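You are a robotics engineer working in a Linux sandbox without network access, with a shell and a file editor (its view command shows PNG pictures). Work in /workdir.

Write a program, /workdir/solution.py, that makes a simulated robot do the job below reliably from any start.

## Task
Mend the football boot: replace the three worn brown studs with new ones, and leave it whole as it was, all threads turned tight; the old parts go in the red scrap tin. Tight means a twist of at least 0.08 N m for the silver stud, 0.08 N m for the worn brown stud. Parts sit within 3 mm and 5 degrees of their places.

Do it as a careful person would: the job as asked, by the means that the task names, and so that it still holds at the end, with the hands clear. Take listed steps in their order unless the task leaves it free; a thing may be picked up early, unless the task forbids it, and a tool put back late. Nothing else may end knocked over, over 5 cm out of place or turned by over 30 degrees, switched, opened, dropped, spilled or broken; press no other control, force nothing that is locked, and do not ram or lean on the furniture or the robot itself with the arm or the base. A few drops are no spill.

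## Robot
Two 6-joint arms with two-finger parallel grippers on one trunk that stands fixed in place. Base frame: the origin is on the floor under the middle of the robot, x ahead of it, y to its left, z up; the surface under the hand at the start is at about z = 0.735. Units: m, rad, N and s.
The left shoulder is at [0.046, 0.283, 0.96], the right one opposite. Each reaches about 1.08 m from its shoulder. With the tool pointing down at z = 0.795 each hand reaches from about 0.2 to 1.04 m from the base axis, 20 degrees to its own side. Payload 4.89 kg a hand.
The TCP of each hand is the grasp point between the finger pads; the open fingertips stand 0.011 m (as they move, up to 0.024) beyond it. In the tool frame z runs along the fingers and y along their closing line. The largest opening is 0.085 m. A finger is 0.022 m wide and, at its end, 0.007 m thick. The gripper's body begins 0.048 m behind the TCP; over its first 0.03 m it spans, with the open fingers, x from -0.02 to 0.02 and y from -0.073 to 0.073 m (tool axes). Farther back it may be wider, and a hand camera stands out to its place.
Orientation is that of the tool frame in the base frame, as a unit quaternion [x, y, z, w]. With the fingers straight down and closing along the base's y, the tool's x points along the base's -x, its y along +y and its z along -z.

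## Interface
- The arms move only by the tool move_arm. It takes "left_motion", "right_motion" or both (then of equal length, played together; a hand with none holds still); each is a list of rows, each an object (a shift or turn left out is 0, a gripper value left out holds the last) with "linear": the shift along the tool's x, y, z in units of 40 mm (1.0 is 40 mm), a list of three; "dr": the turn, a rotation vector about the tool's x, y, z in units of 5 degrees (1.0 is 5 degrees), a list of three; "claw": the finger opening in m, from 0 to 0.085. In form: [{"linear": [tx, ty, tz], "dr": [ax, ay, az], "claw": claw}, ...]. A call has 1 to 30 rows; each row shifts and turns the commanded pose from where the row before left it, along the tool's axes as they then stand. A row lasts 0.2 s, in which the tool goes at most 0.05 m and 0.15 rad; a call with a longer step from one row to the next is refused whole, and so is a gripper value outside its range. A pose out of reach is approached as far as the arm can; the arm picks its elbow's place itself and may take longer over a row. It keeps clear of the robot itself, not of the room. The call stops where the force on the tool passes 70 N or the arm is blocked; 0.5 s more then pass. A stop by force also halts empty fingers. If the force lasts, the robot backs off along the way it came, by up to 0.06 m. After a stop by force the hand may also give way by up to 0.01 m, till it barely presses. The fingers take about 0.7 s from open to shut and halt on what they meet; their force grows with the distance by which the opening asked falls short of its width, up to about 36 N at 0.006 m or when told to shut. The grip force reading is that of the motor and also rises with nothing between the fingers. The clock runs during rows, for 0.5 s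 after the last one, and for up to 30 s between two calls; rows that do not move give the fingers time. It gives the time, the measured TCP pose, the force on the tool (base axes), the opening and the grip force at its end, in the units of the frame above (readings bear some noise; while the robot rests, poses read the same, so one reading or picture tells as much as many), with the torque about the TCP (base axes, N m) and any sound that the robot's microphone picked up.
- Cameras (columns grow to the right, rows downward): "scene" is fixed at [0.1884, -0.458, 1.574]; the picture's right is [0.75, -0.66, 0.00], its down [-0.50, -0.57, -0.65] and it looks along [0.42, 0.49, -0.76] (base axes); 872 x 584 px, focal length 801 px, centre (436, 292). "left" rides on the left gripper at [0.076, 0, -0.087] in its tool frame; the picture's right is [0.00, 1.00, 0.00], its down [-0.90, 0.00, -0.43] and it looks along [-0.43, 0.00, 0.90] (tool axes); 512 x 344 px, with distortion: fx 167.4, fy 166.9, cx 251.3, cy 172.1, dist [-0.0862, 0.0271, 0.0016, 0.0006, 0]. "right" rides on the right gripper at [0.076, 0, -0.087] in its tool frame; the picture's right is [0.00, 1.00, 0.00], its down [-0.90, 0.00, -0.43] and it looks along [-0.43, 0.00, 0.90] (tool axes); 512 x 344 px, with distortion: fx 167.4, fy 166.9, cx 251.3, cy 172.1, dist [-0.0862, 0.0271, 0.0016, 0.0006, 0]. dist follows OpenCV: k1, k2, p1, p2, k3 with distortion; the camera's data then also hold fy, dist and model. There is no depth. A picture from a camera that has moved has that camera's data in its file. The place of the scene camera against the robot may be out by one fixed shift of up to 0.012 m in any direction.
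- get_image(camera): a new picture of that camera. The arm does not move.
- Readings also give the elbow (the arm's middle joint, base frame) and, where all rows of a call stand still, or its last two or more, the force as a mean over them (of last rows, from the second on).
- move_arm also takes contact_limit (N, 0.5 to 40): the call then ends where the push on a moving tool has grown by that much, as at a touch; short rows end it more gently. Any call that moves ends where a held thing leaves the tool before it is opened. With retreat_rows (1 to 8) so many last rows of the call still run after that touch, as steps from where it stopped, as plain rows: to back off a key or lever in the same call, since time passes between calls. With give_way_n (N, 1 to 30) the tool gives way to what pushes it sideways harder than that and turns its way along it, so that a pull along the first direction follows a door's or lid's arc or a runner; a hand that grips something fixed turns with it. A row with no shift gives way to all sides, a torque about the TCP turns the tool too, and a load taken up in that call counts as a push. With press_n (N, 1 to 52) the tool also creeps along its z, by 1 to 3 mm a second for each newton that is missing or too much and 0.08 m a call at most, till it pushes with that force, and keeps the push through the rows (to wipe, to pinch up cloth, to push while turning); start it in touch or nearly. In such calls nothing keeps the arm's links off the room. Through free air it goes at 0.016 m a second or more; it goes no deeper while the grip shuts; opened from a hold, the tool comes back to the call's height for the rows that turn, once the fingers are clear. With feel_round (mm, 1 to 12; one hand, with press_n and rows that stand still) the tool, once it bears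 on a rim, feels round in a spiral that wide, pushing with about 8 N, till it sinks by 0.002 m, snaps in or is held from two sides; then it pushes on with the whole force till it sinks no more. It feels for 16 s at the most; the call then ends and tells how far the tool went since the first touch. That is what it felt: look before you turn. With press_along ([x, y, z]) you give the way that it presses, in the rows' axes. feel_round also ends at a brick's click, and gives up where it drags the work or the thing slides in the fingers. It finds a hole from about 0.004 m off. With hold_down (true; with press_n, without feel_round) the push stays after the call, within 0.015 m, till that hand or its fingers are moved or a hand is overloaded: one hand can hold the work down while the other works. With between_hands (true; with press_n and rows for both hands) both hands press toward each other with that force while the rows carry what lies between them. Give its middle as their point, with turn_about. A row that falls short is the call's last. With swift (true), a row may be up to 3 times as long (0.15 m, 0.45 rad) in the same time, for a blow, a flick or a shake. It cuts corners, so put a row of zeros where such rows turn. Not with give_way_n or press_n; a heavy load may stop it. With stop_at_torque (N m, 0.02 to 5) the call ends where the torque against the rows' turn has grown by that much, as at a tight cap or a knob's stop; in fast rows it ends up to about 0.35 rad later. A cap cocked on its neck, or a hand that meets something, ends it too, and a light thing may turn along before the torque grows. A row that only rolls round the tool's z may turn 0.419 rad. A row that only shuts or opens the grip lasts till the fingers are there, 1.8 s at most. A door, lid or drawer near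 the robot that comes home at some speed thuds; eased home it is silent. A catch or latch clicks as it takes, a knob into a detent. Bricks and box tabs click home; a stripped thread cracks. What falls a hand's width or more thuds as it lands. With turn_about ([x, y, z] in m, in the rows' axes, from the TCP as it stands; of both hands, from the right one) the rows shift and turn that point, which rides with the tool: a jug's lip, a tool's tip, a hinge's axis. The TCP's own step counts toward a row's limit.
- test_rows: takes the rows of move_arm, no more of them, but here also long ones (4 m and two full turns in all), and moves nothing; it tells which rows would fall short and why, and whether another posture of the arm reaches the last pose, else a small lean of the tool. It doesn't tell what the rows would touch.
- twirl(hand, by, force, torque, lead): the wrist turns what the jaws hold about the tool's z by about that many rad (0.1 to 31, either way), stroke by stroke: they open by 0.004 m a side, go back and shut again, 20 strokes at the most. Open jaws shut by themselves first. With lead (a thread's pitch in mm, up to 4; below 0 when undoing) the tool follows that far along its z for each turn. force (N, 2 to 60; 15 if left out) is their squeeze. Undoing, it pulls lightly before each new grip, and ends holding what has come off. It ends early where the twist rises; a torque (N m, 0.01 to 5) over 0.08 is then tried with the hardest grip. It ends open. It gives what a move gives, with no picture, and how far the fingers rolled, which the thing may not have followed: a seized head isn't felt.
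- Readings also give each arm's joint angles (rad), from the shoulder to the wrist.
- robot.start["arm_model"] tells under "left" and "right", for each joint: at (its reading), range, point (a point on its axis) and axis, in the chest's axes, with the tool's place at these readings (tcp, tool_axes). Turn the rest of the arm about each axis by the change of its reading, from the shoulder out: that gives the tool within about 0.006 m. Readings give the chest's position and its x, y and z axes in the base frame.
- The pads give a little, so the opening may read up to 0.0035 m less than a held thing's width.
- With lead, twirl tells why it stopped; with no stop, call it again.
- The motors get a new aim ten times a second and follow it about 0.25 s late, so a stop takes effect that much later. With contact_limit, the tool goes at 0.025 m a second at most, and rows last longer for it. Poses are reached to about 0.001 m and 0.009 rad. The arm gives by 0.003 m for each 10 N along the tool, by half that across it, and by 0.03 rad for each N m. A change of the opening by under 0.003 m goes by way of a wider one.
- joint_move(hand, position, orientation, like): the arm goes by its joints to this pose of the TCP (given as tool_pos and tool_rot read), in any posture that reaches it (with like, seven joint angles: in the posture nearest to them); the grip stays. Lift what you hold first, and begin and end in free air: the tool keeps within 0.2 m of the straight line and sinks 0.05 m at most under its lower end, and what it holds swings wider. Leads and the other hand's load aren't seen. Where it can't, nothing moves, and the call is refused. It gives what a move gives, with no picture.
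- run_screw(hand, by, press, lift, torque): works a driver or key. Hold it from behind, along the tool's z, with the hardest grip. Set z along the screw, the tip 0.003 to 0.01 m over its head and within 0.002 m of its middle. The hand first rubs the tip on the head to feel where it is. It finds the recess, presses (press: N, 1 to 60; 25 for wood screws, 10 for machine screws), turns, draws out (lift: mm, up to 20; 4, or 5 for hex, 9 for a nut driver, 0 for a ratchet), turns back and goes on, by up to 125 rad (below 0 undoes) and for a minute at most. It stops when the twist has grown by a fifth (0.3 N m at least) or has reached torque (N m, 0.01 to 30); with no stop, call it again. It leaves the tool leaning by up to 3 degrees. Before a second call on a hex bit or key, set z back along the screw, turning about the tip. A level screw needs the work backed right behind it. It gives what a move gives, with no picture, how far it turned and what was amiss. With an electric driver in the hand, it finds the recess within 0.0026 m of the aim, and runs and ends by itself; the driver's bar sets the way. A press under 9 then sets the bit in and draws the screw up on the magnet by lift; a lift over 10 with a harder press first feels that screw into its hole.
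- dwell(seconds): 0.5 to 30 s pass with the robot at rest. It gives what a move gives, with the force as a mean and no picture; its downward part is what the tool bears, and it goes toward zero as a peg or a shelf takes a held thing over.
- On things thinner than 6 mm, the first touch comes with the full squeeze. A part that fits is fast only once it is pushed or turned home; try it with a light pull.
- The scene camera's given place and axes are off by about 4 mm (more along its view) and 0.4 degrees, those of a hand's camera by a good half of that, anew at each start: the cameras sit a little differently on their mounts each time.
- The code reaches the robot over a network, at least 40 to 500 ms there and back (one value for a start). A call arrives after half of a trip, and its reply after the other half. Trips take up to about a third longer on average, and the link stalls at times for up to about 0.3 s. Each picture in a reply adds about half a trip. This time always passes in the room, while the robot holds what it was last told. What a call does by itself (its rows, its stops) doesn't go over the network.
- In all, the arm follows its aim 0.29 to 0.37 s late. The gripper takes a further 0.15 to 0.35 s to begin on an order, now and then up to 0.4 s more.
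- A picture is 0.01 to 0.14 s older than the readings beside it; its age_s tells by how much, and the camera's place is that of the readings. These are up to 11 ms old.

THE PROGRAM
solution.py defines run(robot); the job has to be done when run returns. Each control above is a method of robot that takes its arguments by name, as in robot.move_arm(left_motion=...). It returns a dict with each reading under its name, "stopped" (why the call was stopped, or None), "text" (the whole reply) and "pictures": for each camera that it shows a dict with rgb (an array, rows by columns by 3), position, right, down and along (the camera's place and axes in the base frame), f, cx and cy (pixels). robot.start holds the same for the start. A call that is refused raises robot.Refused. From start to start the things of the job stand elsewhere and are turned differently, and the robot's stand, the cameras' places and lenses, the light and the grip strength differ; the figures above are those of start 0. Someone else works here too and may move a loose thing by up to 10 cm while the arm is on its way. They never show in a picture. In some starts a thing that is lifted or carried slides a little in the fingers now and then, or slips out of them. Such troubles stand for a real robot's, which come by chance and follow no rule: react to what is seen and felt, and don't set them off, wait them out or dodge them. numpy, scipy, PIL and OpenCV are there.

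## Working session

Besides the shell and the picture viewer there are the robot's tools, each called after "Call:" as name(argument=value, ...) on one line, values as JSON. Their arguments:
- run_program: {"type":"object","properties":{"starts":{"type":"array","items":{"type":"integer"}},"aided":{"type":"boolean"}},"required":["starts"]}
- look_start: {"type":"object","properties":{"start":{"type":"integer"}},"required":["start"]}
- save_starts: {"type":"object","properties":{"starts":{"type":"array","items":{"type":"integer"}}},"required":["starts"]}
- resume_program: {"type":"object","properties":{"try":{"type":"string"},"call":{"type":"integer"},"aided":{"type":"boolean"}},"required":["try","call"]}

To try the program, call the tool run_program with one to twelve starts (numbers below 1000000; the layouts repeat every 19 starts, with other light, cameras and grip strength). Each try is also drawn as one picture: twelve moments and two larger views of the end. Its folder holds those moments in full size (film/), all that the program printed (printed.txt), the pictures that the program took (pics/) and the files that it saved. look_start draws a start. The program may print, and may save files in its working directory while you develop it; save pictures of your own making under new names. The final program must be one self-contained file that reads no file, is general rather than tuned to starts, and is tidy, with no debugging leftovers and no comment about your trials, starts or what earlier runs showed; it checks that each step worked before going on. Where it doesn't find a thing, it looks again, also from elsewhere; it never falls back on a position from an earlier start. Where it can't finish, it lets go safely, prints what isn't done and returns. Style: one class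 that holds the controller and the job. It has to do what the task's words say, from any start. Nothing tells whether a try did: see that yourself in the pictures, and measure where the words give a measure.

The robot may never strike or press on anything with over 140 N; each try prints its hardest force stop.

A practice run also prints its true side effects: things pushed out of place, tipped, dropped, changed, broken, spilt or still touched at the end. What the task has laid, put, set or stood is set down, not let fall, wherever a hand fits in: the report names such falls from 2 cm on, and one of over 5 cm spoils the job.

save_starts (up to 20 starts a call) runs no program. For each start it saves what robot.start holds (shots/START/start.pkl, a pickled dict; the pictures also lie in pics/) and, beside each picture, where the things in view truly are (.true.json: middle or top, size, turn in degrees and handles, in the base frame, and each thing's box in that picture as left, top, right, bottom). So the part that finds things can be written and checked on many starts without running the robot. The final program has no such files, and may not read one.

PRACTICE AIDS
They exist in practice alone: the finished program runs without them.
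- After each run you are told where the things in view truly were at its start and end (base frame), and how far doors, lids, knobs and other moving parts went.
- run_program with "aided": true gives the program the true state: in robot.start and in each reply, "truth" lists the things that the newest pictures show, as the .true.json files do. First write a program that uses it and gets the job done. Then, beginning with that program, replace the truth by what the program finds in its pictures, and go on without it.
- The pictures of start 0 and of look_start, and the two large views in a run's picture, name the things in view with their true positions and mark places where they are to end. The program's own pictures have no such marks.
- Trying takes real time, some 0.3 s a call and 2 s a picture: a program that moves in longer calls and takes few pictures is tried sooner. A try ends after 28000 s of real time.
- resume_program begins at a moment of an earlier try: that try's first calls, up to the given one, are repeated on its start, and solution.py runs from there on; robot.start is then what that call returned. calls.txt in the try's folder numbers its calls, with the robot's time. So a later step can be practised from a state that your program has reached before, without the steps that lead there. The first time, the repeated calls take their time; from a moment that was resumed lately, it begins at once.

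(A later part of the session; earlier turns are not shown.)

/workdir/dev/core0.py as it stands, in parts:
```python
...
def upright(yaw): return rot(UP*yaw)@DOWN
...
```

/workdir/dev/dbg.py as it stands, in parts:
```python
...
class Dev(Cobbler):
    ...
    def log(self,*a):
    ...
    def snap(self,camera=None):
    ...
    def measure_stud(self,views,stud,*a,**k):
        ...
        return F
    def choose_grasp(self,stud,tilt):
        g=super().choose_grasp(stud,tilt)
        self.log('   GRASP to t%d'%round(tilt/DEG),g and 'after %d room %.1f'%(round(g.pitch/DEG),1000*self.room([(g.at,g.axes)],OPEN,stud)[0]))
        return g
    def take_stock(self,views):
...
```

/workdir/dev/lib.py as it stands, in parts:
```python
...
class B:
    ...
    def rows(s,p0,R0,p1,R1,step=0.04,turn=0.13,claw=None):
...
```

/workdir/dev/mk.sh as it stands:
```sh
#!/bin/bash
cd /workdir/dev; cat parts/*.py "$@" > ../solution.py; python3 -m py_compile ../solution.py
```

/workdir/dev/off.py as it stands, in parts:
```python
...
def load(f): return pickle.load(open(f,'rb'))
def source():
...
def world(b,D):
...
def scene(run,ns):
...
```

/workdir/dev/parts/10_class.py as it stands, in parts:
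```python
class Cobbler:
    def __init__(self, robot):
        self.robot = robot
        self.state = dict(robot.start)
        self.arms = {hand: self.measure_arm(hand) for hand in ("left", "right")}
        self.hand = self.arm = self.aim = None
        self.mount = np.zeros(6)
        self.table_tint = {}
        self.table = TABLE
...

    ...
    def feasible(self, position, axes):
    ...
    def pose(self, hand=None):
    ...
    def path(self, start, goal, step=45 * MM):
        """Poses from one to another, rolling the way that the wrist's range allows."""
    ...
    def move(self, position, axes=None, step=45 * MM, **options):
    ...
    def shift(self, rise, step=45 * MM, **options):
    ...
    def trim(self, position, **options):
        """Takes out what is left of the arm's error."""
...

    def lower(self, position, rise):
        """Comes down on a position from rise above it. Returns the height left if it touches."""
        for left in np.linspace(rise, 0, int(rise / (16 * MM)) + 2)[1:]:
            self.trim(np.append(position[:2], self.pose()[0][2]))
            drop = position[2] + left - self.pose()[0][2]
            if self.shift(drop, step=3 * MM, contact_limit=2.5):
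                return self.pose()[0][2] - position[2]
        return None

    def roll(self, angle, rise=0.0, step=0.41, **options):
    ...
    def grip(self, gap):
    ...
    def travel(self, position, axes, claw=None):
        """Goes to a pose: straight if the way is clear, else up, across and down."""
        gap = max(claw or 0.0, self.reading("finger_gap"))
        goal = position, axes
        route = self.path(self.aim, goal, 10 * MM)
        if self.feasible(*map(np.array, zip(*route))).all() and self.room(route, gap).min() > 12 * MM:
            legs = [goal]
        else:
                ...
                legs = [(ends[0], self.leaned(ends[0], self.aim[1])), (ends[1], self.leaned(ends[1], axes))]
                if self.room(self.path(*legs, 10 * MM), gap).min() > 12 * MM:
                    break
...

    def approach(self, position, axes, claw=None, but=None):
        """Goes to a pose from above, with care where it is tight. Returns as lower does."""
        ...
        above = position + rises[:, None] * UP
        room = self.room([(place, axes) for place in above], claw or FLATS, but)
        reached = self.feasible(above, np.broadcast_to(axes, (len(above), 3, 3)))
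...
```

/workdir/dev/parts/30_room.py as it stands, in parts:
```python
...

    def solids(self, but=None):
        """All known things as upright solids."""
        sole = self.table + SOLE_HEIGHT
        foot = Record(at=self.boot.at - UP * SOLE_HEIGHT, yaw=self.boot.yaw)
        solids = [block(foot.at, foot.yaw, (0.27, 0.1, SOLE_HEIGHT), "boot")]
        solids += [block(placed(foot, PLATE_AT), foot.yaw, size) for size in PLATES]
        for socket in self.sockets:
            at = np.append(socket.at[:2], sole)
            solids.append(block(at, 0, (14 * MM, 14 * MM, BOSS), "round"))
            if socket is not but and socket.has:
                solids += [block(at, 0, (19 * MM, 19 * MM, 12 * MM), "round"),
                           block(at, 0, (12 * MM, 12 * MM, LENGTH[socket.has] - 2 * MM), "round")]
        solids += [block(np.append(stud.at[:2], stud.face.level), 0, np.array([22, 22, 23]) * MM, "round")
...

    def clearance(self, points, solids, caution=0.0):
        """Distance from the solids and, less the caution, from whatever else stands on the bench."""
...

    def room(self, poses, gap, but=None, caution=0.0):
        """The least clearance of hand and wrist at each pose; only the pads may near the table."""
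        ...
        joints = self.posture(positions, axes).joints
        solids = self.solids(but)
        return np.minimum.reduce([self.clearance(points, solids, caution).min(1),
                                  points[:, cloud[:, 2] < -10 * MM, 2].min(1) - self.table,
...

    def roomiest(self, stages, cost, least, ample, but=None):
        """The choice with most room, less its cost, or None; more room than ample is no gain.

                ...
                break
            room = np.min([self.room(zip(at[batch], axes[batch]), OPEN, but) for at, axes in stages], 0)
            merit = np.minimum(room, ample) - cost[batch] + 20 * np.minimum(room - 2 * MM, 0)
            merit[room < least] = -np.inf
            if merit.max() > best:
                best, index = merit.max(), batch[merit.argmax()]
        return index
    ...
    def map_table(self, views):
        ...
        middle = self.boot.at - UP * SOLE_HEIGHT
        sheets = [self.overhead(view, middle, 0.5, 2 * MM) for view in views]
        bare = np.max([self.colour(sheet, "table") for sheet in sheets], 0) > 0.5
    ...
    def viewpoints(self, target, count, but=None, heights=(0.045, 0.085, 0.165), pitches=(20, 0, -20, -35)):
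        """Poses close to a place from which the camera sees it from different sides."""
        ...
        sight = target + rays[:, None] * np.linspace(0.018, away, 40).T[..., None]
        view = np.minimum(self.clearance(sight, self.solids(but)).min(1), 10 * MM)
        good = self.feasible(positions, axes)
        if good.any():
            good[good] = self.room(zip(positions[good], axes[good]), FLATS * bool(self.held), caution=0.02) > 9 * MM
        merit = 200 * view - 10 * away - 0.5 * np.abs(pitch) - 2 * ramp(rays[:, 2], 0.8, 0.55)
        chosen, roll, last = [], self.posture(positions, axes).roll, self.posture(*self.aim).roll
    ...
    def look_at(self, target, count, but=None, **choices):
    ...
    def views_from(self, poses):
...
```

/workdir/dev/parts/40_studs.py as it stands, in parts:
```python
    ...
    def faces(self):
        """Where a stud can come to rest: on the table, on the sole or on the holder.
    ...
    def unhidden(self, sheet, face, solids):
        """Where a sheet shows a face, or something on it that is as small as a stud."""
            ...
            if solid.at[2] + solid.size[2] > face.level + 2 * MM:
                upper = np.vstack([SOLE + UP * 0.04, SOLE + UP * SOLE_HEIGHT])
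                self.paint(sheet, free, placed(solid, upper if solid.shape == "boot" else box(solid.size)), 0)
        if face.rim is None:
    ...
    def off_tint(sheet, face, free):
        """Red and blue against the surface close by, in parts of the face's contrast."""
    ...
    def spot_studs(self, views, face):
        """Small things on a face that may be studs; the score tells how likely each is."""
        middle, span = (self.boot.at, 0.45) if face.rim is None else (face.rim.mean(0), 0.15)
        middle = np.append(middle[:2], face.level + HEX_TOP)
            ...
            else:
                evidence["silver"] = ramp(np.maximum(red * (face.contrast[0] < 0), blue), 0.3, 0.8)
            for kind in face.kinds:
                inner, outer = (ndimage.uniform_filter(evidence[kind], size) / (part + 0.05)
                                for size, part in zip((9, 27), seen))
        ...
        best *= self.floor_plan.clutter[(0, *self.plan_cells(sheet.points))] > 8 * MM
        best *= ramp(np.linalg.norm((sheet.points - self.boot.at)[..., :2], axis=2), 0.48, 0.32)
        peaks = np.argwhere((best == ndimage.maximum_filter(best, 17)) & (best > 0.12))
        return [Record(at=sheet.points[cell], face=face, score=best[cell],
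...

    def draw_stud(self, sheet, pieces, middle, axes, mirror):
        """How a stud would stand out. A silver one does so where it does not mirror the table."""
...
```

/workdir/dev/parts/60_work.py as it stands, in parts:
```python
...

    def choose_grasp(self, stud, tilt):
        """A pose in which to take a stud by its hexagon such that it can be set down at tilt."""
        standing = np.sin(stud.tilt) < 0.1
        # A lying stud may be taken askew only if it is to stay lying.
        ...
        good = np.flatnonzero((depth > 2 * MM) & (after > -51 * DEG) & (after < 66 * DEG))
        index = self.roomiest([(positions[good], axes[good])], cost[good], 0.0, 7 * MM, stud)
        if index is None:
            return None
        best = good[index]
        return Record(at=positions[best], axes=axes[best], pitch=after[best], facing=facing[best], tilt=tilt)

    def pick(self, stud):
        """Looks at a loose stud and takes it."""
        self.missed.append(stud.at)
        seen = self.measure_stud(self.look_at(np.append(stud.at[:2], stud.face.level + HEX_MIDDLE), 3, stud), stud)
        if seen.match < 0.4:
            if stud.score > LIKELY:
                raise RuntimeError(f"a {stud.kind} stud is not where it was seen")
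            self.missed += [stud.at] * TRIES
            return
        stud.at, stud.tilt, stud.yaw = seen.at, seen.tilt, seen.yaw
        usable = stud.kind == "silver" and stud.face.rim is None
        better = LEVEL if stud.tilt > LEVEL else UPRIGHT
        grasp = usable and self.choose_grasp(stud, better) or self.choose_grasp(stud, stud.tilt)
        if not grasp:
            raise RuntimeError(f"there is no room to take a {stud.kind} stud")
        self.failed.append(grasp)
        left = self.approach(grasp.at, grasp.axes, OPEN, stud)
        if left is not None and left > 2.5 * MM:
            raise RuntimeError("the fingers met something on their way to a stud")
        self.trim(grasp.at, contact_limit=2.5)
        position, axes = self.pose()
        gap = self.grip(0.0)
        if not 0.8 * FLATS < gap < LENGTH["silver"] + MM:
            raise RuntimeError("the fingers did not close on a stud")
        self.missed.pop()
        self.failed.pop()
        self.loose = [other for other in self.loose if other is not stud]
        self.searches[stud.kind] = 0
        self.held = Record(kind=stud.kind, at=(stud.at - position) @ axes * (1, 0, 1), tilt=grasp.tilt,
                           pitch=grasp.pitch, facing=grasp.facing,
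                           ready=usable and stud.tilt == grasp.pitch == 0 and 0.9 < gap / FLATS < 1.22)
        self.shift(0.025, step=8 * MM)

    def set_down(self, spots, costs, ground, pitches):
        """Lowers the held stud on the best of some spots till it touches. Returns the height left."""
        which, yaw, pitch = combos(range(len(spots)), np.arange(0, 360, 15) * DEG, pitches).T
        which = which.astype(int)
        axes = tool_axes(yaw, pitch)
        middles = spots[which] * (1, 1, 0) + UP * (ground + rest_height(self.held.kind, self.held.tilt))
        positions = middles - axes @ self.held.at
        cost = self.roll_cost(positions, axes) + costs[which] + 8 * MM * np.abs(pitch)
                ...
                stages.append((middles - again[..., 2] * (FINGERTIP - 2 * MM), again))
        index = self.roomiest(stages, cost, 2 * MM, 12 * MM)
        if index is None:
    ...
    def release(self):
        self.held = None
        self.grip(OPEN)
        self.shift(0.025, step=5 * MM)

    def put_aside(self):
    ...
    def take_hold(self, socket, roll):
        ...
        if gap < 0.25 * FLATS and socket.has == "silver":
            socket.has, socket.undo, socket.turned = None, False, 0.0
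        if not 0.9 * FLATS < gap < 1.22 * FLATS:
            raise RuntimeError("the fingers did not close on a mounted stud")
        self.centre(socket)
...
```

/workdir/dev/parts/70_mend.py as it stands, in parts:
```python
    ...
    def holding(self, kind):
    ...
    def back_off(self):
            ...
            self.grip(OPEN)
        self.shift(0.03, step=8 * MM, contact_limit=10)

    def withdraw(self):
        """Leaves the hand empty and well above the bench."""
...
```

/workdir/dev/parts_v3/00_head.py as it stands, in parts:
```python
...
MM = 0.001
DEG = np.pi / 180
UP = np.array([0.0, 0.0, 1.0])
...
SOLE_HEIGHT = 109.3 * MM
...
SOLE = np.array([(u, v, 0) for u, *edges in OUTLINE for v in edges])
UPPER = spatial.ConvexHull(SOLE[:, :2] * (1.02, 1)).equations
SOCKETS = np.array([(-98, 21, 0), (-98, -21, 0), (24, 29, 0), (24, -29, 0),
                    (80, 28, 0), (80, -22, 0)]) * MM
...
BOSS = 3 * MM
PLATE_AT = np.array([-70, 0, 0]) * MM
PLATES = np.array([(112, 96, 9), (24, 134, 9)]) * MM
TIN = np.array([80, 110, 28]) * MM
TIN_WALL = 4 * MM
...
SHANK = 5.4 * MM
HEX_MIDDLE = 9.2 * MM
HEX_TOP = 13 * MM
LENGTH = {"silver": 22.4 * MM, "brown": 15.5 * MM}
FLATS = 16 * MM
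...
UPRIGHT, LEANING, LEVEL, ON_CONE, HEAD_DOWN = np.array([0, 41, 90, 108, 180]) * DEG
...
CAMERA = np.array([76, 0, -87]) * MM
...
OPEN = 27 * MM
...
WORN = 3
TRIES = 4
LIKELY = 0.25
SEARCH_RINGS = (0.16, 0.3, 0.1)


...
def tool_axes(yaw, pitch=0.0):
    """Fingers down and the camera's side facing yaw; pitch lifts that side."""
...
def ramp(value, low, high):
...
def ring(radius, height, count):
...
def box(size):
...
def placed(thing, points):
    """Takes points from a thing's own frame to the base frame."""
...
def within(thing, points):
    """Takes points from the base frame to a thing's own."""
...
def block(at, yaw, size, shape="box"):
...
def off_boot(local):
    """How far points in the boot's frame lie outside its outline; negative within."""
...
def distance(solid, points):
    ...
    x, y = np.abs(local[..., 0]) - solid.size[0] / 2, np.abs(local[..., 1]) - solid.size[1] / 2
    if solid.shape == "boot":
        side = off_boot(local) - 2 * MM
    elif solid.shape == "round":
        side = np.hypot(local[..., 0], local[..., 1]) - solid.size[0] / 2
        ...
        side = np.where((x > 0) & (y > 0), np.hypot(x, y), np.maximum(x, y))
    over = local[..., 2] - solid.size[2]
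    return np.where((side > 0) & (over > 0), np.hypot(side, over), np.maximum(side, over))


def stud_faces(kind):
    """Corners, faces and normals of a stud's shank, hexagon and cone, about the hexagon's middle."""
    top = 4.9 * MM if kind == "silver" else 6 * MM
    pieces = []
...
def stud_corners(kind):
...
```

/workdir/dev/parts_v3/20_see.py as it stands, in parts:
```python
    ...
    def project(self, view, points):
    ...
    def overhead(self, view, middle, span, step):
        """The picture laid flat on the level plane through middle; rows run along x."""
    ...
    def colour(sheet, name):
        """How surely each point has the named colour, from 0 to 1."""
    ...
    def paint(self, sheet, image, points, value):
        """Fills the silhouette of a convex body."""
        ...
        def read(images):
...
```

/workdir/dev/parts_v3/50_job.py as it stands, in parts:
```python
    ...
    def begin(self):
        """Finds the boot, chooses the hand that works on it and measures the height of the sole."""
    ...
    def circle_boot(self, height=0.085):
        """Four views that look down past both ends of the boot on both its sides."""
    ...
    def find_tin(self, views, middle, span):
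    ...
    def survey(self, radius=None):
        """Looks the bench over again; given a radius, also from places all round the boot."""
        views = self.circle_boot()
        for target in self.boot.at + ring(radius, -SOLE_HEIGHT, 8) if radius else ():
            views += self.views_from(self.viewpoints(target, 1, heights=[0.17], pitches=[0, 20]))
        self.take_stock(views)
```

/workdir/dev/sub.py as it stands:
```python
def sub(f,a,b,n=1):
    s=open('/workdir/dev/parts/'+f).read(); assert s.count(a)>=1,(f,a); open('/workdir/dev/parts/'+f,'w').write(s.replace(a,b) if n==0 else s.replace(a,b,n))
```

```bash
cd /workdir; python3 - <<'E'
L=open('runs/021_start142/log.txt').read().split('\n')
i=[k for k,l in enumerate(L) if 'start_thread' in l and ('gap 0.00' in l or 'left the tool' in l)]
print(i); i=i[1]
for l in L[i-4:i+22]+['...']+L[i+22:i+120]:
    if l=='...' or 'PIC' not in l and 'views_from' not in l and 'trim' not in l and ('STOCK' in l or 'MEAS' in l or 'grip<' in l or 'row' in l): print(l[:250])
E
cat > dev/t26.py <<'E'
from off import *
b,V=scene('021_start108',range(1,6)); world(b,load('/workdir/runs/021_start108/p006.pkl')); b.take_stock(V); b.loose=[]
face=b.faces()[1]; mid=np.append(face.rim.mean(0)[:2],face.level+HEX_TOP); rows=[]
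for v in V:
    sh=b.overhead(v,mid,0.15,1.5*MM); free=b.unhidden(sh,face,b.solids()); red,blue=b.off_tint(sh,face,free)
    px=b.project(v,sh.points).astype(np.float32); im=cv2.remap(v.rgb,px[...,0],px[...,1],cv2.INTER_LINEAR)[...,::-1]
    im=(255*(im/np.percentile(im,99.5))).clip(0,255).astype(np.uint8)
    ev=np.dstack([free*80,free*80,ramp(blue,0.3,0.8)*255]).astype(np.uint8)
    rows.append(np.vstack([im[60:140],ev[60:140]]))
cv2.imwrite('m.png',cv2.resize(np.vstack([np.hstack(rows[:3]),np.hstack(rows[3:]+[0*rows[0]])]),None,fx=2,fy=2,interpolation=0))
E
cd dev; python3 t26.py
```

```text
[418]Traceback (most recent call last):
  File "<stdin>", line 3, in <module>
IndexError: list index out of range
```

View /workdir/dev/m.png

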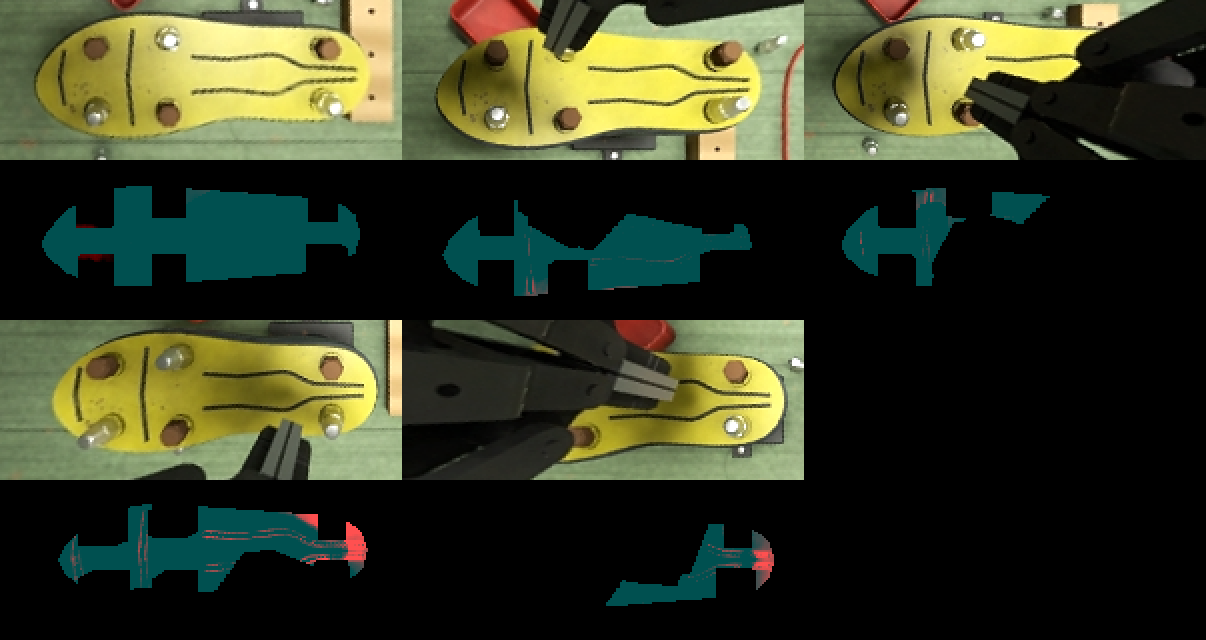

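```bash
cd /workdir; python3 - <<'E'
L=open('runs/021_start142/log.txt').read().split('\n')
i=[k for k,l in enumerate(L) if 'start_thread' in l and 'row' in l and '0.55' in l[:70] and ' 0.04' in l[:70]]
print(i[:9]); i=i[1]
for l in L[i-3:i+12]+['...']+L[i+12:i+90]:
    if l=='...' or 'PIC' not in l and 'views_from' not in l and 'trim' not in l and ('STOCK' in l or 'MEAS' in l or 'grip<' in l or 'row' in l or 'start_thread<work' in l[:25]): print(l[:250])
E
cd dev; cat > t27.py <<'E'
from off import *
for run in ('021_start108','021_start119','021_start126','021_start142','020_start96'):
    b,V=scene(run,range(1,6)); world(b,load('/workdir/runs/%s/p006.pkl'%run)); b.take_stock(V); b.loose=[]
    face=b.faces()[1]; mid=np.append(face.rim.mean(0)[:2],face.level+HEX_TOP); A=[];S=[]
    for v in V:
        sh=b.overhead(v,mid,0.15,1.5*MM); free=b.unhidden(sh,face,b.solids())
        A+=list(sh.blue[free&(sh.light>np.median(sh.light[free])-0.3)])
        for s in b.sockets:
            if s.has=='silver':
                m=np.zeros(free.shape,np.uint8); b.paint(sh,m,stud_corners('silver')+s.at+UP*HEX_MIDDLE,1); S+=list(sh.blue[(m>0)&sh.shown])
    print(run,np.percentile(A,[5,50,90,99,99.9]),np.percentile(S,[10,30,50,70,90]))
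E
python3 t27.py
```

```text
[418]
021_start108 [-1.   -0.49 -0.26 -0.15 -0.13] [-0.64 -0.35 -0.18 -0.02  0.18]
021_start119 [-0.97 -0.57 -0.34 -0.26 -0.21] [-0.56 -0.3  -0.14  0.01  0.18]
021_start126 [-0.97 -0.57 -0.36 -0.29 -0.26] [-0.51 -0.25 -0.1   0.03  0.18]
021_start142 [-0.94 -0.51 -0.28 -0.19 -0.16] [-0.56 -0.32 -0.14  0.01  0.18]
020_start96 [-0.95 -0.55 -0.31 -0.24 -0.21] [-0.53 -0.26 -0.1   0.02  0.18]Traceback (most recent call last):
  File "<stdin>", line 3, in <module>
IndexError: list index out of range
```

```bash
cd /workdir; python3 - <<'E'
L=open('runs/021_start142/log.txt').read().split('\n')
i=[k for k,l in enumerate(L) if 'back_off' in l and 'grip' in l]
print(i[:9]); i=i[3]
for l in L[i-45:i+4]:
    if 'PIC' not in l and 'views_from' not in l and 'trim' not in l: print(l[:260])
E
```

```text
[82, 419, 666, 724, 783, 840, 898, 959, 1014]
   STOCK tin (array([ 0.5789, -0.2625,  0.7352]), 86, np.float64(0.52)) [('s', [0.562, 0.05], 0.13)]
   MEASURE silver [100, 101, 102] [0.558  0.0477 0.8537] t0 y22 m0.56 [([0.557, 0.048, 0.858], 108.0, 0)]
   GRASP to t0 after 0 room 5.5
1267 travel<approach<pick<fetch 1 [0.5421 0.1181 0.9139] e [-1.6 -0.4 -1.3] lean 35.1 q -1.33 gap 0.0 F [-0.7, 0.4, -0.2] Mz -0.02   
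1270 travel<approach<pick<fetch 8 [0.5584 0.0472 0.9141] e [ 0.4 -0.5 -1.1] lean 0.1 q -0.36 gap 0.027 F [-0.1, -0.4, 1.0] Mz -0.02   
1271 travel<approach<pick<fetch 1 [0.559  0.0474 0.9021] e [ 1.  -0.3 -1.1] lean 0.1 q -0.36 gap 0.027 F [0.6, -0.2, 0.3] Mz 0.0 [6]  
1276 lower<approach<pick<fetch 5 [0.5574 0.0485 0.8885] e [-0.8  0.1 -1. ] lean 0.1 q -0.36 gap 0.027 F [-0.5, -0.2, 0.1] Mz 0.02 [2.5]  Ts[0.557, 0.048, 0.858] y108 t0 f0.846
1278 lower<approach<pick<fetch 6 [0.5586 0.0472 0.8731] e [-0.2 -0.5 -1. ] lean 0.1 q -0.36 gap 0.027 F [0.1, 0.3, 0.9] Mz -0.02 [2.5]  Ts[0.557, 0.048, 0.858] y108 t0 f0.846
1281 grip<pick<fetch 1 [0.5569 0.0478 0.8734] e [-1.2 -0.4 -0.8] lean 0.1 q -0.36 gap 0.0158 F [-2.8, 1.7, 0.3] Mz 0.03   Ts[0.557, 0.048, 0.858] y113 t0 f0.846
1283 pick<fetch 4 [0.5593 0.0457 0.9052] e [ 1.2 -2.5  6. ] lean 0.1 q -0.36 gap 0.0 F [0.0, 0.2, -0.5] Mz -0.01  row 4: the held thing left the tool; the commanded 
1284 grip<back_off 1 [0.5595 0.0457 0.905 ] e [ 0.2  0.  -0.2] lean 0.1 q -0.36 gap 0.0266 F [0.0, -0.7, 0.1] Mz 0.0   
1286 back_off 4 [0.5593 0.0459 0.9344] e [ 0.   0.2 -0.8] lean 0.1 q -0.36 gap 0.0266 F [-0.2, -0.2, 0.3] Mz -0.04 [10]  
```

```bash
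cd /workdir/dev; cat > x5.py <<'E'
def run(robot):
    pickle.dump(dict(robot.start),open('start.pkl','wb'))
    b=Dev(robot); b.begin()
    for u,v,hd in ((0.06,-0.2,0),(-0.06,-0.2,0),(0.1,-0.2,15),(0.27,-0.07,75),(0.0,-0.25,0)):
        cam=placed(b.boot,(u,v,0)); cam[2]=b.table+0.075
        A=tool_axes(np.pi+hd*DEG,-55*DEG)
        p=cam-A@CAMERA
        print(u,v,b.feasible(p,A),b.room([(p,A)],0.0))
        if b.feasible(p,A) and b.room([(p,A)],0.0)[0]>0.008:
            b.travel(p,A,0.0); b.snap()
    b.withdraw()
E
./mk.sh dbg.py x5.py
```

```text
(no output)
```

Call:
run_program(starts=[14], aided=true)

```text
start 14: the program ran to its end; ended at 83 s after 24 calls; force stops 0; side effects: none; picture: runs/022_start14/film.png
truly, at the start (base frame, m): silver stud middle [0.642, -0.117, 0.746], turned 126.0 degrees; silver stud middle [0.749, 0.048, 0.853], turned -90.0 degrees; silver stud middle [0.699, -0.074, 0.853], turned -90.0 degrees; silver stud middle [0.794, 0.095, 0.746], turned 28.0 degrees; silver stud middle [0.611, -0.062, 0.746], turned 31.0 degrees; silver stud middle [0.756, -0.13, 0.853], turned -90.0 degrees; worn brown stud middle [0.707, 0.048, 0.849], turned -90.0 degrees; worn brown stud middle [0.757, -0.074, 0.849], turned -90.0 degrees; worn brown stud middle [0.706, -0.13, 0.849], turned -90.0 degrees; scrap tin top [0.726, -0.216, 0.739], turned 52.0 degrees; stud holder middle [0.728, 0.142, 0.745], turned -90.0 degrees; red lace middle [0.719, 0.313, 0.745]; red lace tip middle [0.715, 0.322, 0.738], turned -91.0 degrees; red scrap tin middle [0.726, -0.216, 0.749], turned 52.0 degrees
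truly, at the end (base frame, m): silver stud middle [0.642, -0.117, 0.746], turned 126.0 degrees; silver stud middle [0.749, 0.048, 0.853], turned -90.0 degrees; silver stud middle [0.699, -0.074, 0.853], turned -90.0 degrees; silver stud middle [0.794, 0.095, 0.746], turned 28.0 degrees; silver stud middle [0.611, -0.062, 0.746], turned 31.0 degrees; silver stud middle [0.756, -0.13, 0.853], turned -90.0 degrees; worn brown stud middle [0.707, 0.048, 0.849], turned -90.0 degrees; worn brown stud middle [0.757, -0.074, 0.849], turned -90.0 degrees; worn brown stud middle [0.706, -0.13, 0.849], turned -90.0 degrees; red scrap tin middle [0.726, -0.216, 0.749], turned 52.0 degrees; leaflet middle [0.968, -0.085, 0.868], turned -86.0 degrees; stud holder middle [0.728, 0.142, 0.745], turned -90.0 degrees
0.06 -0.2 True [-0.0176]
-0.06 -0.2 True [0.0185]
0.1 -0.2 True [-0.034]
0.27 -0.07 True [0.0081]
0.0 -0.25 True [-0.014]
```

```bash
cd /workdir/dev; cat > t28.py <<'E'
from off import *
b,V=scene('022_start14',[6,7]); ims=[]
for v in V:
    im=cv2.resize(v.rgb[...,::-1],None,fx=3,fy=3,interpolation=cv2.INTER_CUBIC); im=(255*(im/255.)**0.6).astype(np.uint8)
    foot=Record(at=b.boot.at-UP*SOLE_HEIGHT,yaw=b.boot.yaw)
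    for z in range(0,111,20):
        P=b.project(v,placed(foot,[(u*MM,0,z*MM) for u in range(-140,141,20)]))*3+1
        for k,p in enumerate(P): cv2.circle(im,tuple(p.round().astype(int).tolist()),2,(255,0,255) if k!=7 else (0,255,255),-1)
    ims.append(im[100:800,100:1400])
cv2.imwrite('m.png',np.vstack(ims))
E
python3 t28.py
```

```text
(no output)
```

View /workdir/dev/m.png

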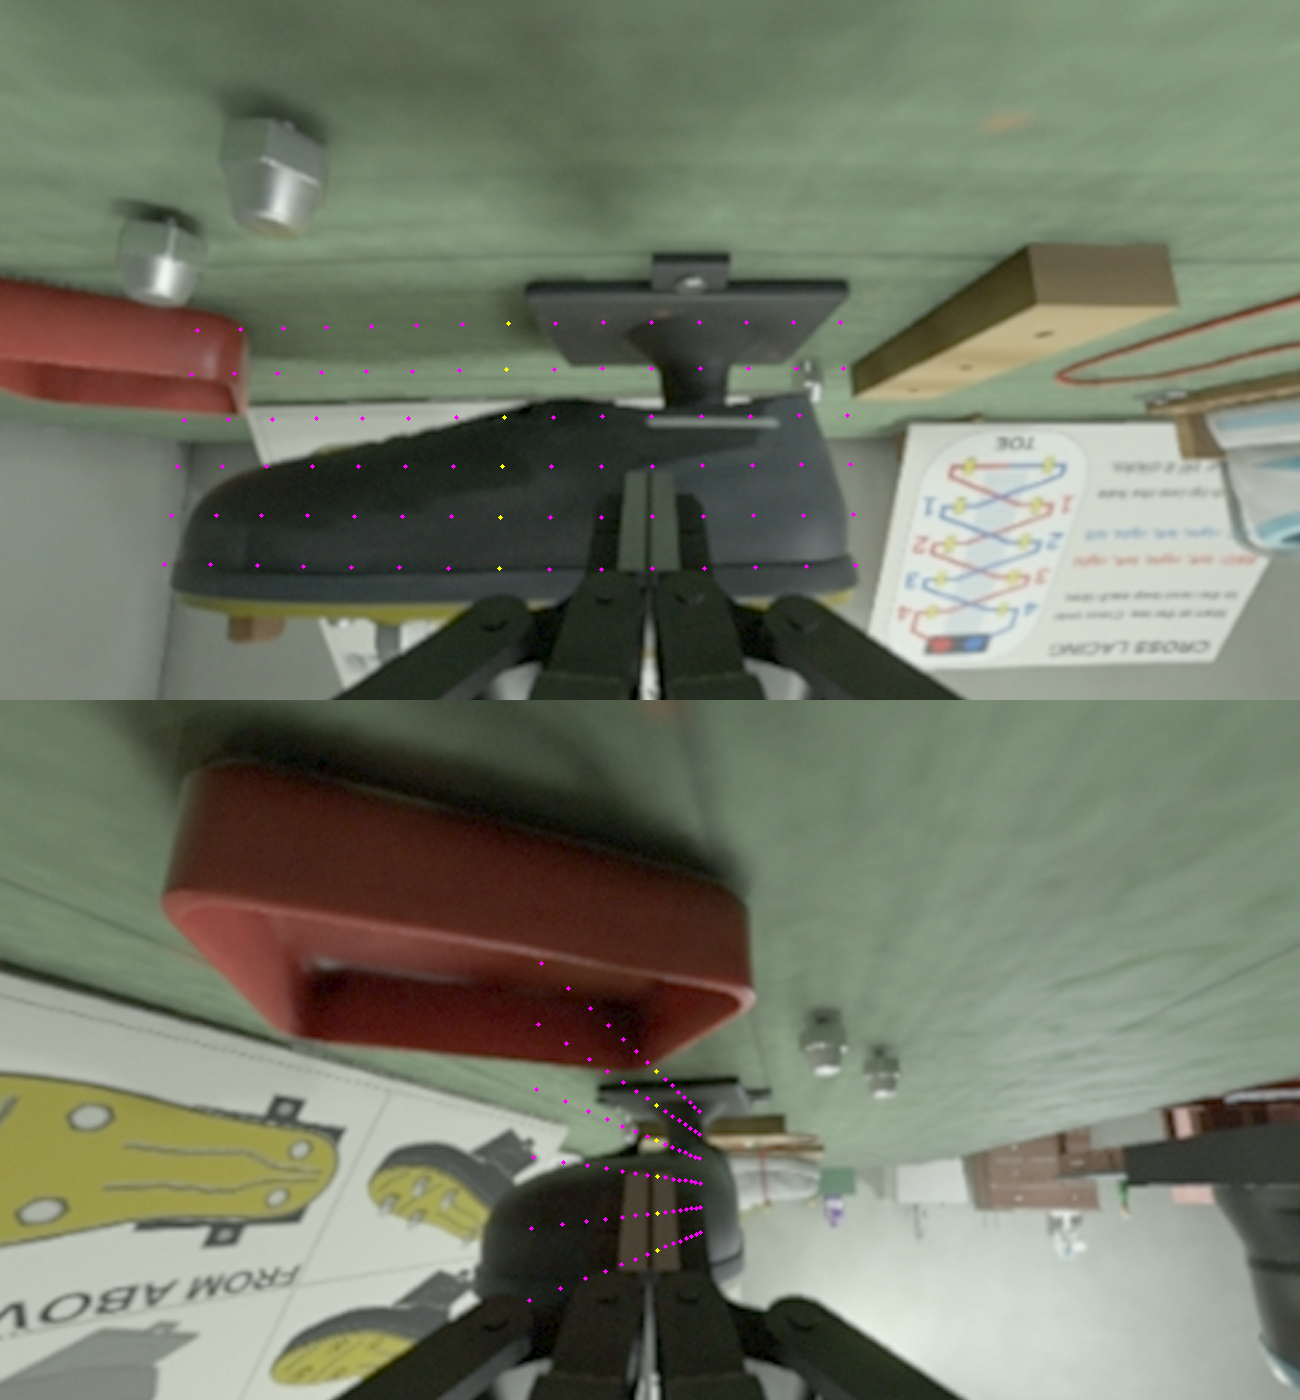

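```bash
cd /workdir/dev; python3 - <<'E'
from sub import sub
# ---- geometry
sub('00_head.py','''SOCKETS = np.array(''','''UNDERSIDE = np.array([(-10, 20, 100, 130), (30, 43, 61, 80)]) * MM
SHOULDER = 16 * MM
SOCKETS = np.array(''')
sub('00_head.py','''PLATES = np.array([(112, 96, 9), (24, 134, 9)]) * MM''','''STAND = np.array([(112, 96, 9), (24, 134, 9), (64, 50, 35)]) * MM''')
sub('00_head.py','PLATE_AT','STAND_AT')
sub('00_head.py','''    if solid.shape == "boot":
        side = off_boot(local) - 2 * MM
''','''    over = local[..., 2] - solid.size[2]
    if solid.shape in ("boot", "overhang"):
        side = off_boot(local) - 2 * MM
        if solid.shape == "overhang":
            under = np.interp(local[..., 0], *UNDERSIDE) + (side + SHOULDER).clip(0, SHOULDER)
            over = np.maximum(over, under - local[..., 2])
''')
sub('00_head.py','''    over = local[..., 2] - solid.size[2]
    return np.where''','''    return np.where''')
sub('00_head.py','SEARCH_RINGS = (0.16, 0.3, 0.1)','SEARCH_RINGS = (0.14, 0.0, 0.28, 0.42)')
sub('30_room.py','''    def solids(self, but=None):
        """All known things as upright solids."""
''','''    def solids(self, but=None, boot="boot"):
        """All known things as upright solids. The space under the boot is free if it is an overhang."""
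''')
sub('30_room.py','(0.27, 0.1, SOLE_HEIGHT), "boot")','(0.27, 0.1, SOLE_HEIGHT), boot)')
sub('30_room.py','PLATE_AT), foot.yaw, size) for size in PLATES','STAND_AT), foot.yaw, size) for size in STAND')
sub('30_room.py','''            at = np.append(socket.at[:2], sole)
            solids.append(block(at, 0, (14 * MM, 14 * MM, BOSS), "round"))
            if socket is not but and socket.has:
''','''            if socket is not but and socket.has:
                at = np.append(socket.at[:2], sole)
''')
sub('30_room.py','def room(self, poses, gap, but=None, caution=0.0):','def room(self, poses, gap, solids, caution=0.0):')
sub('30_room.py','''        solids = self.solids(but)
        return np.minimum.reduce''','''        return np.minimum.reduce''')
sub('30_room.py','least, ample, but=None):','least, ample, solids):')
sub('30_room.py','''            room = np.min([self.room(zip(at[batch], axes[batch]), OPEN, but) for at, axes in stages], 0)
            merit = np.minimum(room, ample) - cost[batch] + 20 * np.minimum(room - 2 * MM, 0)
            merit[room < least] = -np.inf
            if merit.max() > best:
''','''            room = np.full(len(batch), ample)
            for at, axes in stages:
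                if len(batch):
                    room = np.minimum(room, self.room(zip(at[batch], axes[batch]), OPEN, solids))
                    batch, room = batch[room >= least], room[room >= least]
            merit = room - cost[batch] + 20 * np.minimum(room - 2 * MM, 0)
            if merit.max(initial=-np.inf) > best:
''')
sub('30_room.py','self.clearance(sight, self.solids(but))','self.clearance(sight, self.solids(but, "overhang"))')
sub('30_room.py','''            good[good] = self.room(zip(positions[good], axes[good]), FLATS * bool(self.held), caution=0.02) > 9 * MM
''','''            poses = zip(positions[good], axes[good])
            good[good] = self.room(poses, FLATS * bool(self.held), self.solids(), 0.02) > 9 * MM
''')
sub('30_room.py','self.overhead(view, middle, 0.5, 2 * MM)','self.overhead(view, middle, 0.65, 2 * MM)')
sub('10_class.py','''        goal = position, axes
        route''','''        goal, solids = (position, axes), self.solids()
        route''')
sub('10_class.py','self.room(route, gap)','self.room(route, gap, solids)')
sub('10_class.py','self.room(self.path(*legs, 10 * MM), gap)','self.room(self.path(*legs, 10 * MM), gap, solids)')
sub('10_class.py','claw or FLATS, but)','claw or FLATS, self.solids(but))')
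sub('10_class.py','''    def lower(self, position, rise):
        """Comes down on a position from rise above it. Returns the height left if it touches."""
        for left in np.linspace(rise, 0, int(rise / (16 * MM)) + 2)[1:]:
            self.trim(np.append(position[:2], self.pose()[0][2]))
            drop = position[2] + left - self.pose()[0][2]
            if self.shift(drop, step=3 * MM, contact_limit=2.5):
                return self.pose()[0][2] - position[2]
        return None
''','''    def lower(self, position, rise, way=UP):
        """Comes down a line on a position from rise above it. Returns what is left if it touches."""
        def left():
            return (self.pose()[0] - position) @ way

        for height in np.linspace(rise, 0, int(rise / (16 * MM)) + 2)[1:]:
            self.trim(position + way * left())
            if self.move(self.aim[0] + way * (height - left()), step=3 * MM, contact_limit=2.5):
                return left()
        return None

    def lift(self, **options):
        """Rises clear; from under the boot the hand first goes back the way it came."""
        if self.entry is not None:
            self.move(self.entry, step=8 * MM, **options)
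            self.entry = None
        self.shift(0.025, step=6 * MM, **options)
''')
sub('10_class.py','self.hand = self.arm = self.aim = None','self.hand = self.arm = self.aim = self.entry = None')
# ---- studs
sub('40_studs.py','''                upper = np.vstack([SOLE + UP * 0.04, SOLE + UP * SOLE_HEIGHT])
''','''                under = SOLE + np.outer(np.interp(SOLE[:, 0], *UNDERSIDE), UP)
                upper = np.vstack([under * (1, 0.6, 1), under + UP * SHOULDER, SOLE + UP * SOLE_HEIGHT])
''')
sub('40_studs.py','(self.boot.at, 0.45) if','(self.boot.at, 0.6) if')
sub('40_studs.py','''ramp(np.maximum(red * (face.contrast[0] < 0), blue), 0.3, 0.8)
''','''ramp(np.maximum(red * (face.contrast[0] < 0), blue), 0.3, 0.8)
                evidence["silver"] *= ramp(sheet.blue, -0.25, -0.1)
''')
sub('40_studs.py','''        best *= ramp(np.linalg.norm((sheet.points - self.boot.at)[..., :2], axis=2), 0.48, 0.32)
''','''        best *= np.interp(np.linalg.norm((sheet.points - self.boot.at)[..., :2], axis=2), (0.32, 0.45), (1, 0.4))
''')
# ---- grasp
sub('60_work.py','''    def choose_grasp(self, stud, tilt):
        """A pose in which to take a stud by its hexagon such that it can be set down at tilt."""
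''','''    def choose_grasp(self, stud, tilt, run=0.0):
        """A pose in which to take a stud by its hexagon such that it can be set down at tilt.

        Given a run, the hand goes that far along its own axis, which can take it under the boot."""
''')
sub('60_work.py','''        index = self.roomiest([(positions[good], axes[good])], cost[good], 0.0, 7 * MM, stud)
''','''        stages = [(positions[good], axes[good])]
        for back, up in ((0.3, 0), (0.6, 0), (1, 0), (1, 0.5), (1, 1)) if run else ():
            stages.append((positions[good] + run * (up * UP - back * axes[good, :, 2]), axes[good]))
        index = self.roomiest(stages, cost[good], 0.0, 7 * MM, self.solids(stud, "overhang" if run else "boot"))
''')
sub('60_work.py','''        return Record(at=positions[best], axes=axes[best], pitch=after[best], facing=facing[best], tilt=tilt)
''','''        return Record(at=positions[best], axes=axes[best], pitch=after[best], facing=facing[best],
                      tilt=tilt, run=run)
''')
s=open('parts/60_work.py').read()
a=s.index('    def pick(self'); b=s.index('    def set_down')
s=s[:a]+'''    def pick(self, stud):
        """Looks at a loose stud and takes it. One that has dropped into a socket is to be unscrewed."""
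        self.missed.append(stud.at)
        views = self.look_at(np.append(stud.at[:2], stud.face.level + HEX_MIDDLE), 3, stud)
        seen = self.measure_stud(views, stud)
        if seen.match < LEAST_MATCH[stud.kind]:
            if stud.score > LIKELY:
                raise RuntimeError(f"a {stud.kind} stud is not where it was seen")
            self.missed += [stud.at] * TRIES
            return
        stud.at, stud.tilt, stud.yaw = seen.at, seen.tilt, seen.yaw
        for socket in self.holding(None):
            if np.linalg.norm(socket.at + UP * (SHANK + HEX_MIDDLE - BOSS) - stud.at) < 3.5 * MM:
                socket.has, socket.undo = stud.kind, True
                break
        else:
            self.take(stud)
        self.missed.pop()
        self.loose = [other for other in self.loose if other is not stud]
        self.searches[stud.kind] = 0

    def take(self, stud):
        """Lifts a stud: a new one such that it can be used, or else set down a step nearer to upright."""
        usable = stud.kind == "silver" and stud.face.rim is None
        grasp = (usable and self.choose_grasp(stud, LEVEL if stud.tilt > LEVEL else UPRIGHT)
                 or self.choose_grasp(stud, stud.tilt) or self.choose_grasp(stud, stud.tilt, 0.09))
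        if not grasp:
            raise RuntimeError(f"there is no room to take a {stud.kind} stud")
        self.failed.append(grasp)
        back = -grasp.axes[:, 2]
        left = self.approach(grasp.at + grasp.run * back, grasp.axes, OPEN, stud)
        if grasp.run:
            self.entry = self.aim[0]
            left = self.lower(grasp.at, grasp.run, back) if left is None else grasp.run
        if left is not None and left > 2.5 * MM:
            raise RuntimeError("the fingers met something on their way to a stud")
        self.trim(grasp.at, contact_limit=2.5)
        position, axes = self.pose()
        gap = self.grip(0.0)
        if not 0.8 * FLATS < gap < LENGTH["silver"] + MM:
            raise RuntimeError("the fingers did not close on a stud")
        self.held = Record(kind=stud.kind, at=(stud.at - position) @ axes * (1, 0, 1), tilt=grasp.tilt,
                           pitch=grasp.pitch, facing=grasp.facing,
                           ready=usable and stud.tilt == grasp.pitch == 0 and 0.9 < gap / FLATS < 1.22)
        self.lift()
        self.failed.pop()

'''+s[b:]
open('parts/60_work.py','w').write(s)
sub('60_work.py','self.roomiest(stages, cost, 2 * MM, 12 * MM)','self.roomiest(stages, cost, 2 * MM, 12 * MM, self.solids())')
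sub('60_work.py','''        self.grip(OPEN)
        self.shift(0.025, step=5 * MM)
''','''        self.grip(OPEN)
        self.lift()
''')
sub('60_work.py','''        socket.has, socket.undo, socket.turned = None, False, 0.0
        self.shift(0.025)
''','''        socket.has, socket.undo, socket.turned = None, False, 0.0
        self.lift()
''')
sub('70_mend.py','self.shift(0.03, step=8 * MM, contact_limit=10)','self.lift(contact_limit=10)')
sub('00_head.py','''LIKELY = 0.25
''','''LIKELY = 0.25
LEAST_MATCH = {"silver": 0.4, "brown": 0.6}
''')
sub('50_job.py','''        """Looks the bench over again; given a radius, also from places all round the boot."""
        views = self.circle_boot()
        for target in self.boot.at + ring(radius, -SOLE_HEIGHT, 8) if radius else ():
            views += self.views_from(self.viewpoints(target, 1, heights=[0.17], pitches=[0, 20]))
''','''        """Looks the bench over again; given a radius, also that far round the boot or, if it is 0, under it."""
        views = self.circle_boot()
        if radius:
            for target in self.boot.at + ring(radius, -SOLE_HEIGHT, 8 if radius < 0.3 else 14):
                views += self.views_from(self.viewpoints(target, 1, heights=[0.17], pitches=[0, 20]))
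        elif radius is not None:
            for target in placed(self.boot, [(along, 0, HEX_MIDDLE - SOLE_HEIGHT) for along in (0.02, 0.09)]):
                views += self.views_from(self.viewpoints(target, 4, heights=[0.05, 0.09], pitches=[-20, -35, -50]))
''')
E
sed -i 's/def choose_grasp(self,stud,tilt):/def choose_grasp(self,stud,tilt,run=0.0):/; s/super().choose_grasp(stud,tilt)/super().choose_grasp(stud,tilt,run)/; s/OPEN,stud)\[0\]))/OPEN,self.solids(stud,"overhang"))[0]),run)/' dbg.py
cat > t29.py <<'E'
from off import *
def pairs():
    for d in sorted(glob.glob('/workdir/runs/02[01]_start*')):
        L=open(d+'/log.txt').read().split('\n'); ns=[int(l.split()[1]) for l in L if 'PIC' in l]; tin=[]
        for n in ns:
            D=load(d+'/p%03d.pkl'%n)
            if 'look_at_tin' in D['tag']: tin.append((n,D))
        for (n,D),(m,E) in zip(tin[::2],tin[1::2]):
            if m==n+1: yield d.split('/')[-1],[n,m],[t['centre'] for t in E['r']['truth'] if 'brown' in t['name'] and t['centre'][2]<0.775]
if __name__=='__main__':
    P=list(pairs()); pickle.dump(P,open('tinpairs.pkl','wb')); print(len(P)); ims=[]
    for run,ns,T in P[3::11]:
        b,V=scene(run,ns); row=[]
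        for v in V:
            sh=b.overhead(v,b.tin.at+UP*12*MM,0.07,0.9*MM); px=b.project(v,sh.points).astype(np.float32); im=cv2.remap(v.rgb,px[...,0],px[...,1],cv2.INTER_LINEAR)[...,::-1]
            row+=[(255*(im/np.percentile(im,99.5))).clip(0,255).astype(np.uint8),cv2.applyColorMap((sh.red*180).clip(0,255).astype(np.uint8),cv2.COLORMAP_JET)]
        ims.append(np.hstack(row))
    ims=ims[:12]; cv2.imwrite('m.png',np.hstack([np.vstack(ims[:6]),np.vstack(ims[6:])]))
E
python3 t29.py
```

```text
131
```

View /workdir/dev/m.png

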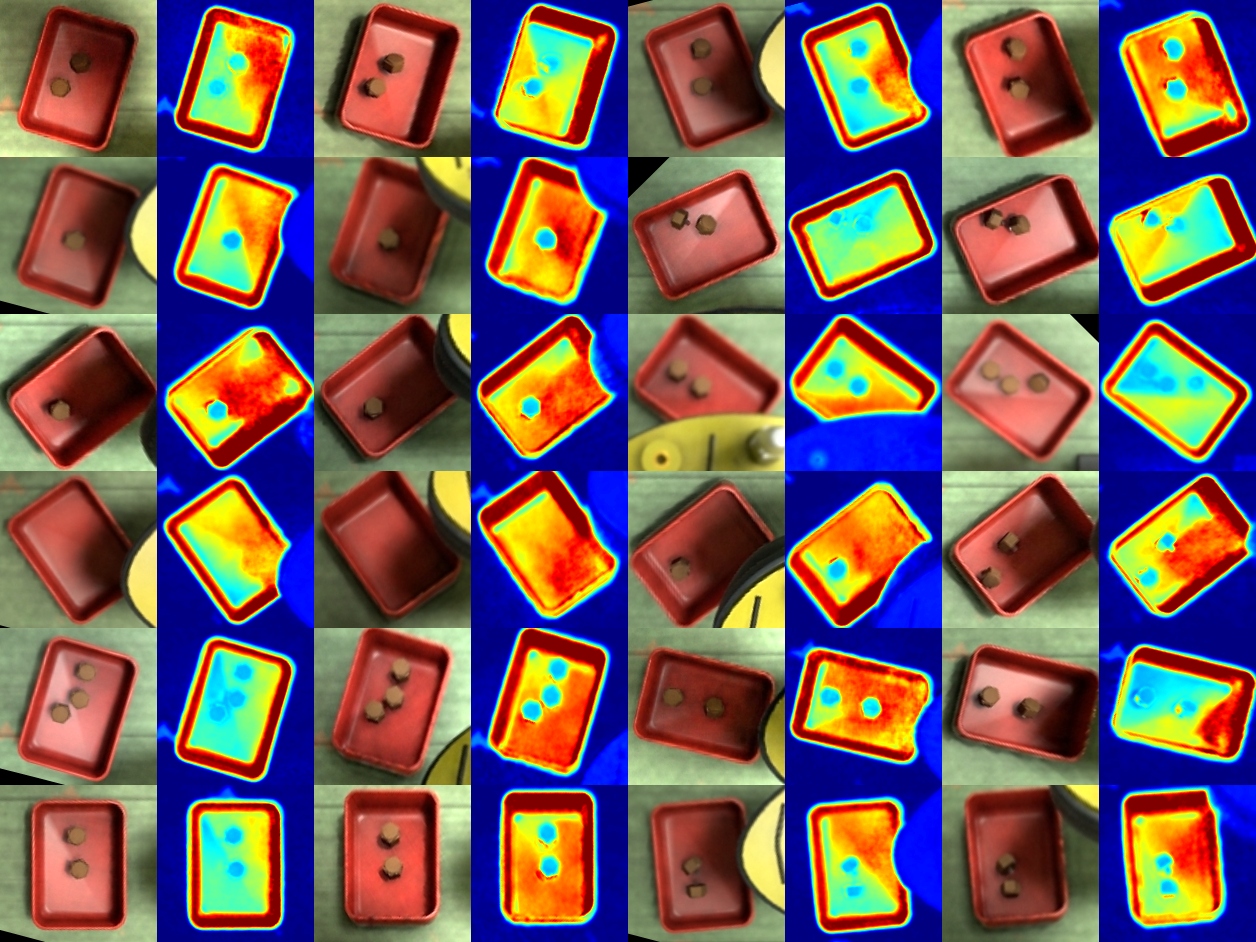

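```bash
cd /workdir/dev; python3 - <<'E'
from sub import sub
sub('40_studs.py','''    def draw_stud(''','''    def spot_scrap(self, views):
        """The places of the brown studs in the tin, in its own frame."""
        face = Record(level=self.table + TIN[2], rim=placed(self.tin, box(TIN)[1::2]))
        votes, weight = 0, 0.2
        for view in views:
            sheet = self.overhead(view, self.tin.at + UP * (TIN_WALL + HEX_TOP), 0.07, MM)
            free = self.unhidden(sheet, face, self.solids())
            votes, weight = votes + free * self.colour(sheet, "brown"), weight + free
        votes, weight = (ndimage.gaussian_filter(layer, 4) for layer in (votes, weight))
        votes, places = votes / weight, []
        while votes.max() > 0.3 and len(places) < WORN:
            place = sheet.points.reshape(-1, 3)[votes.argmax()]
            self.log_votes.append(votes.max())
            votes[np.linalg.norm(sheet.points - place, axis=2) < 0.85 * FLATS] = 0
            places.append(within(self.tin, place) * (1, 1, 0))
        return places

    def draw_stud(''')
E
cat > t30.py <<'E'
from off import *
src=source().replace("votes.max() > 0.3 and len(places) < WORN","len(places) < 4")
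H={}; exec(src,H); Cobbler.spot_scrap=H['Cobbler'].spot_scrap
real=[];false=[];err=[]
for run,ns,T in load('tinpairs.pkl'):
    b,V=scene(run,ns); b.find_tin(V,b.tin.at,0.1); b.log_votes=[]; P=b.spot_scrap(V)
    T=[within(b.tin,np.array(t))*(1,1,0) for t in T]; T=[t for t in T if (np.abs(t)<TIN/2).all()]
    k=len(T)
    if k: real.append((round(float(b.log_votes[k-1]),2),run[4:],ns[0])); err.append(max(min(np.linalg.norm(p-t) for p in P[:k]) for t in T)*1000)
    false.append((round(float(b.log_votes[k]),2),run[4:],ns[0]))
print(sorted(real)[:14]); print(np.median([r[0] for r in real])); print(sorted(false)[-10:]); print(np.sort(err)[-12:])
E
time python3 t30.py
```

```text
[(0.17, 'start142', 16), (0.21, 'start142', 14), (0.24, 'start99', 16), (0.29, 'start142', 18), (0.3, 'start99', 14), (0.31, 'start108', 25), (0.31, 'start129', 25), (0.32, 'start119', 25), (0.35, 'start115', 12), (0.37, 'start115', 25), (0.39, 'start108', 12), (0.39, 'start119', 18), (0.41, 'start129', 32), (0.42, 'start99', 18)]
0.75
[(0.31, 'start108', 12), (0.31, 'start108', 16), (0.31, 'start99', 18), (0.32, 'start99', 8), (0.33, 'start127', 12), (0.35, 'start131', 8), (0.38, 'start126', 18), (0.39, 'start107', 8), (0.39, 'start107', 12), (0.39, 'start112', 12)]
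[ 3.45  3.5   3.66  3.72  3.83  3.87  3.97  4.01  4.26  4.6   5.18 27.16]
real	2m7.880s
user	2m0.388s
sys	0m1.281s
```

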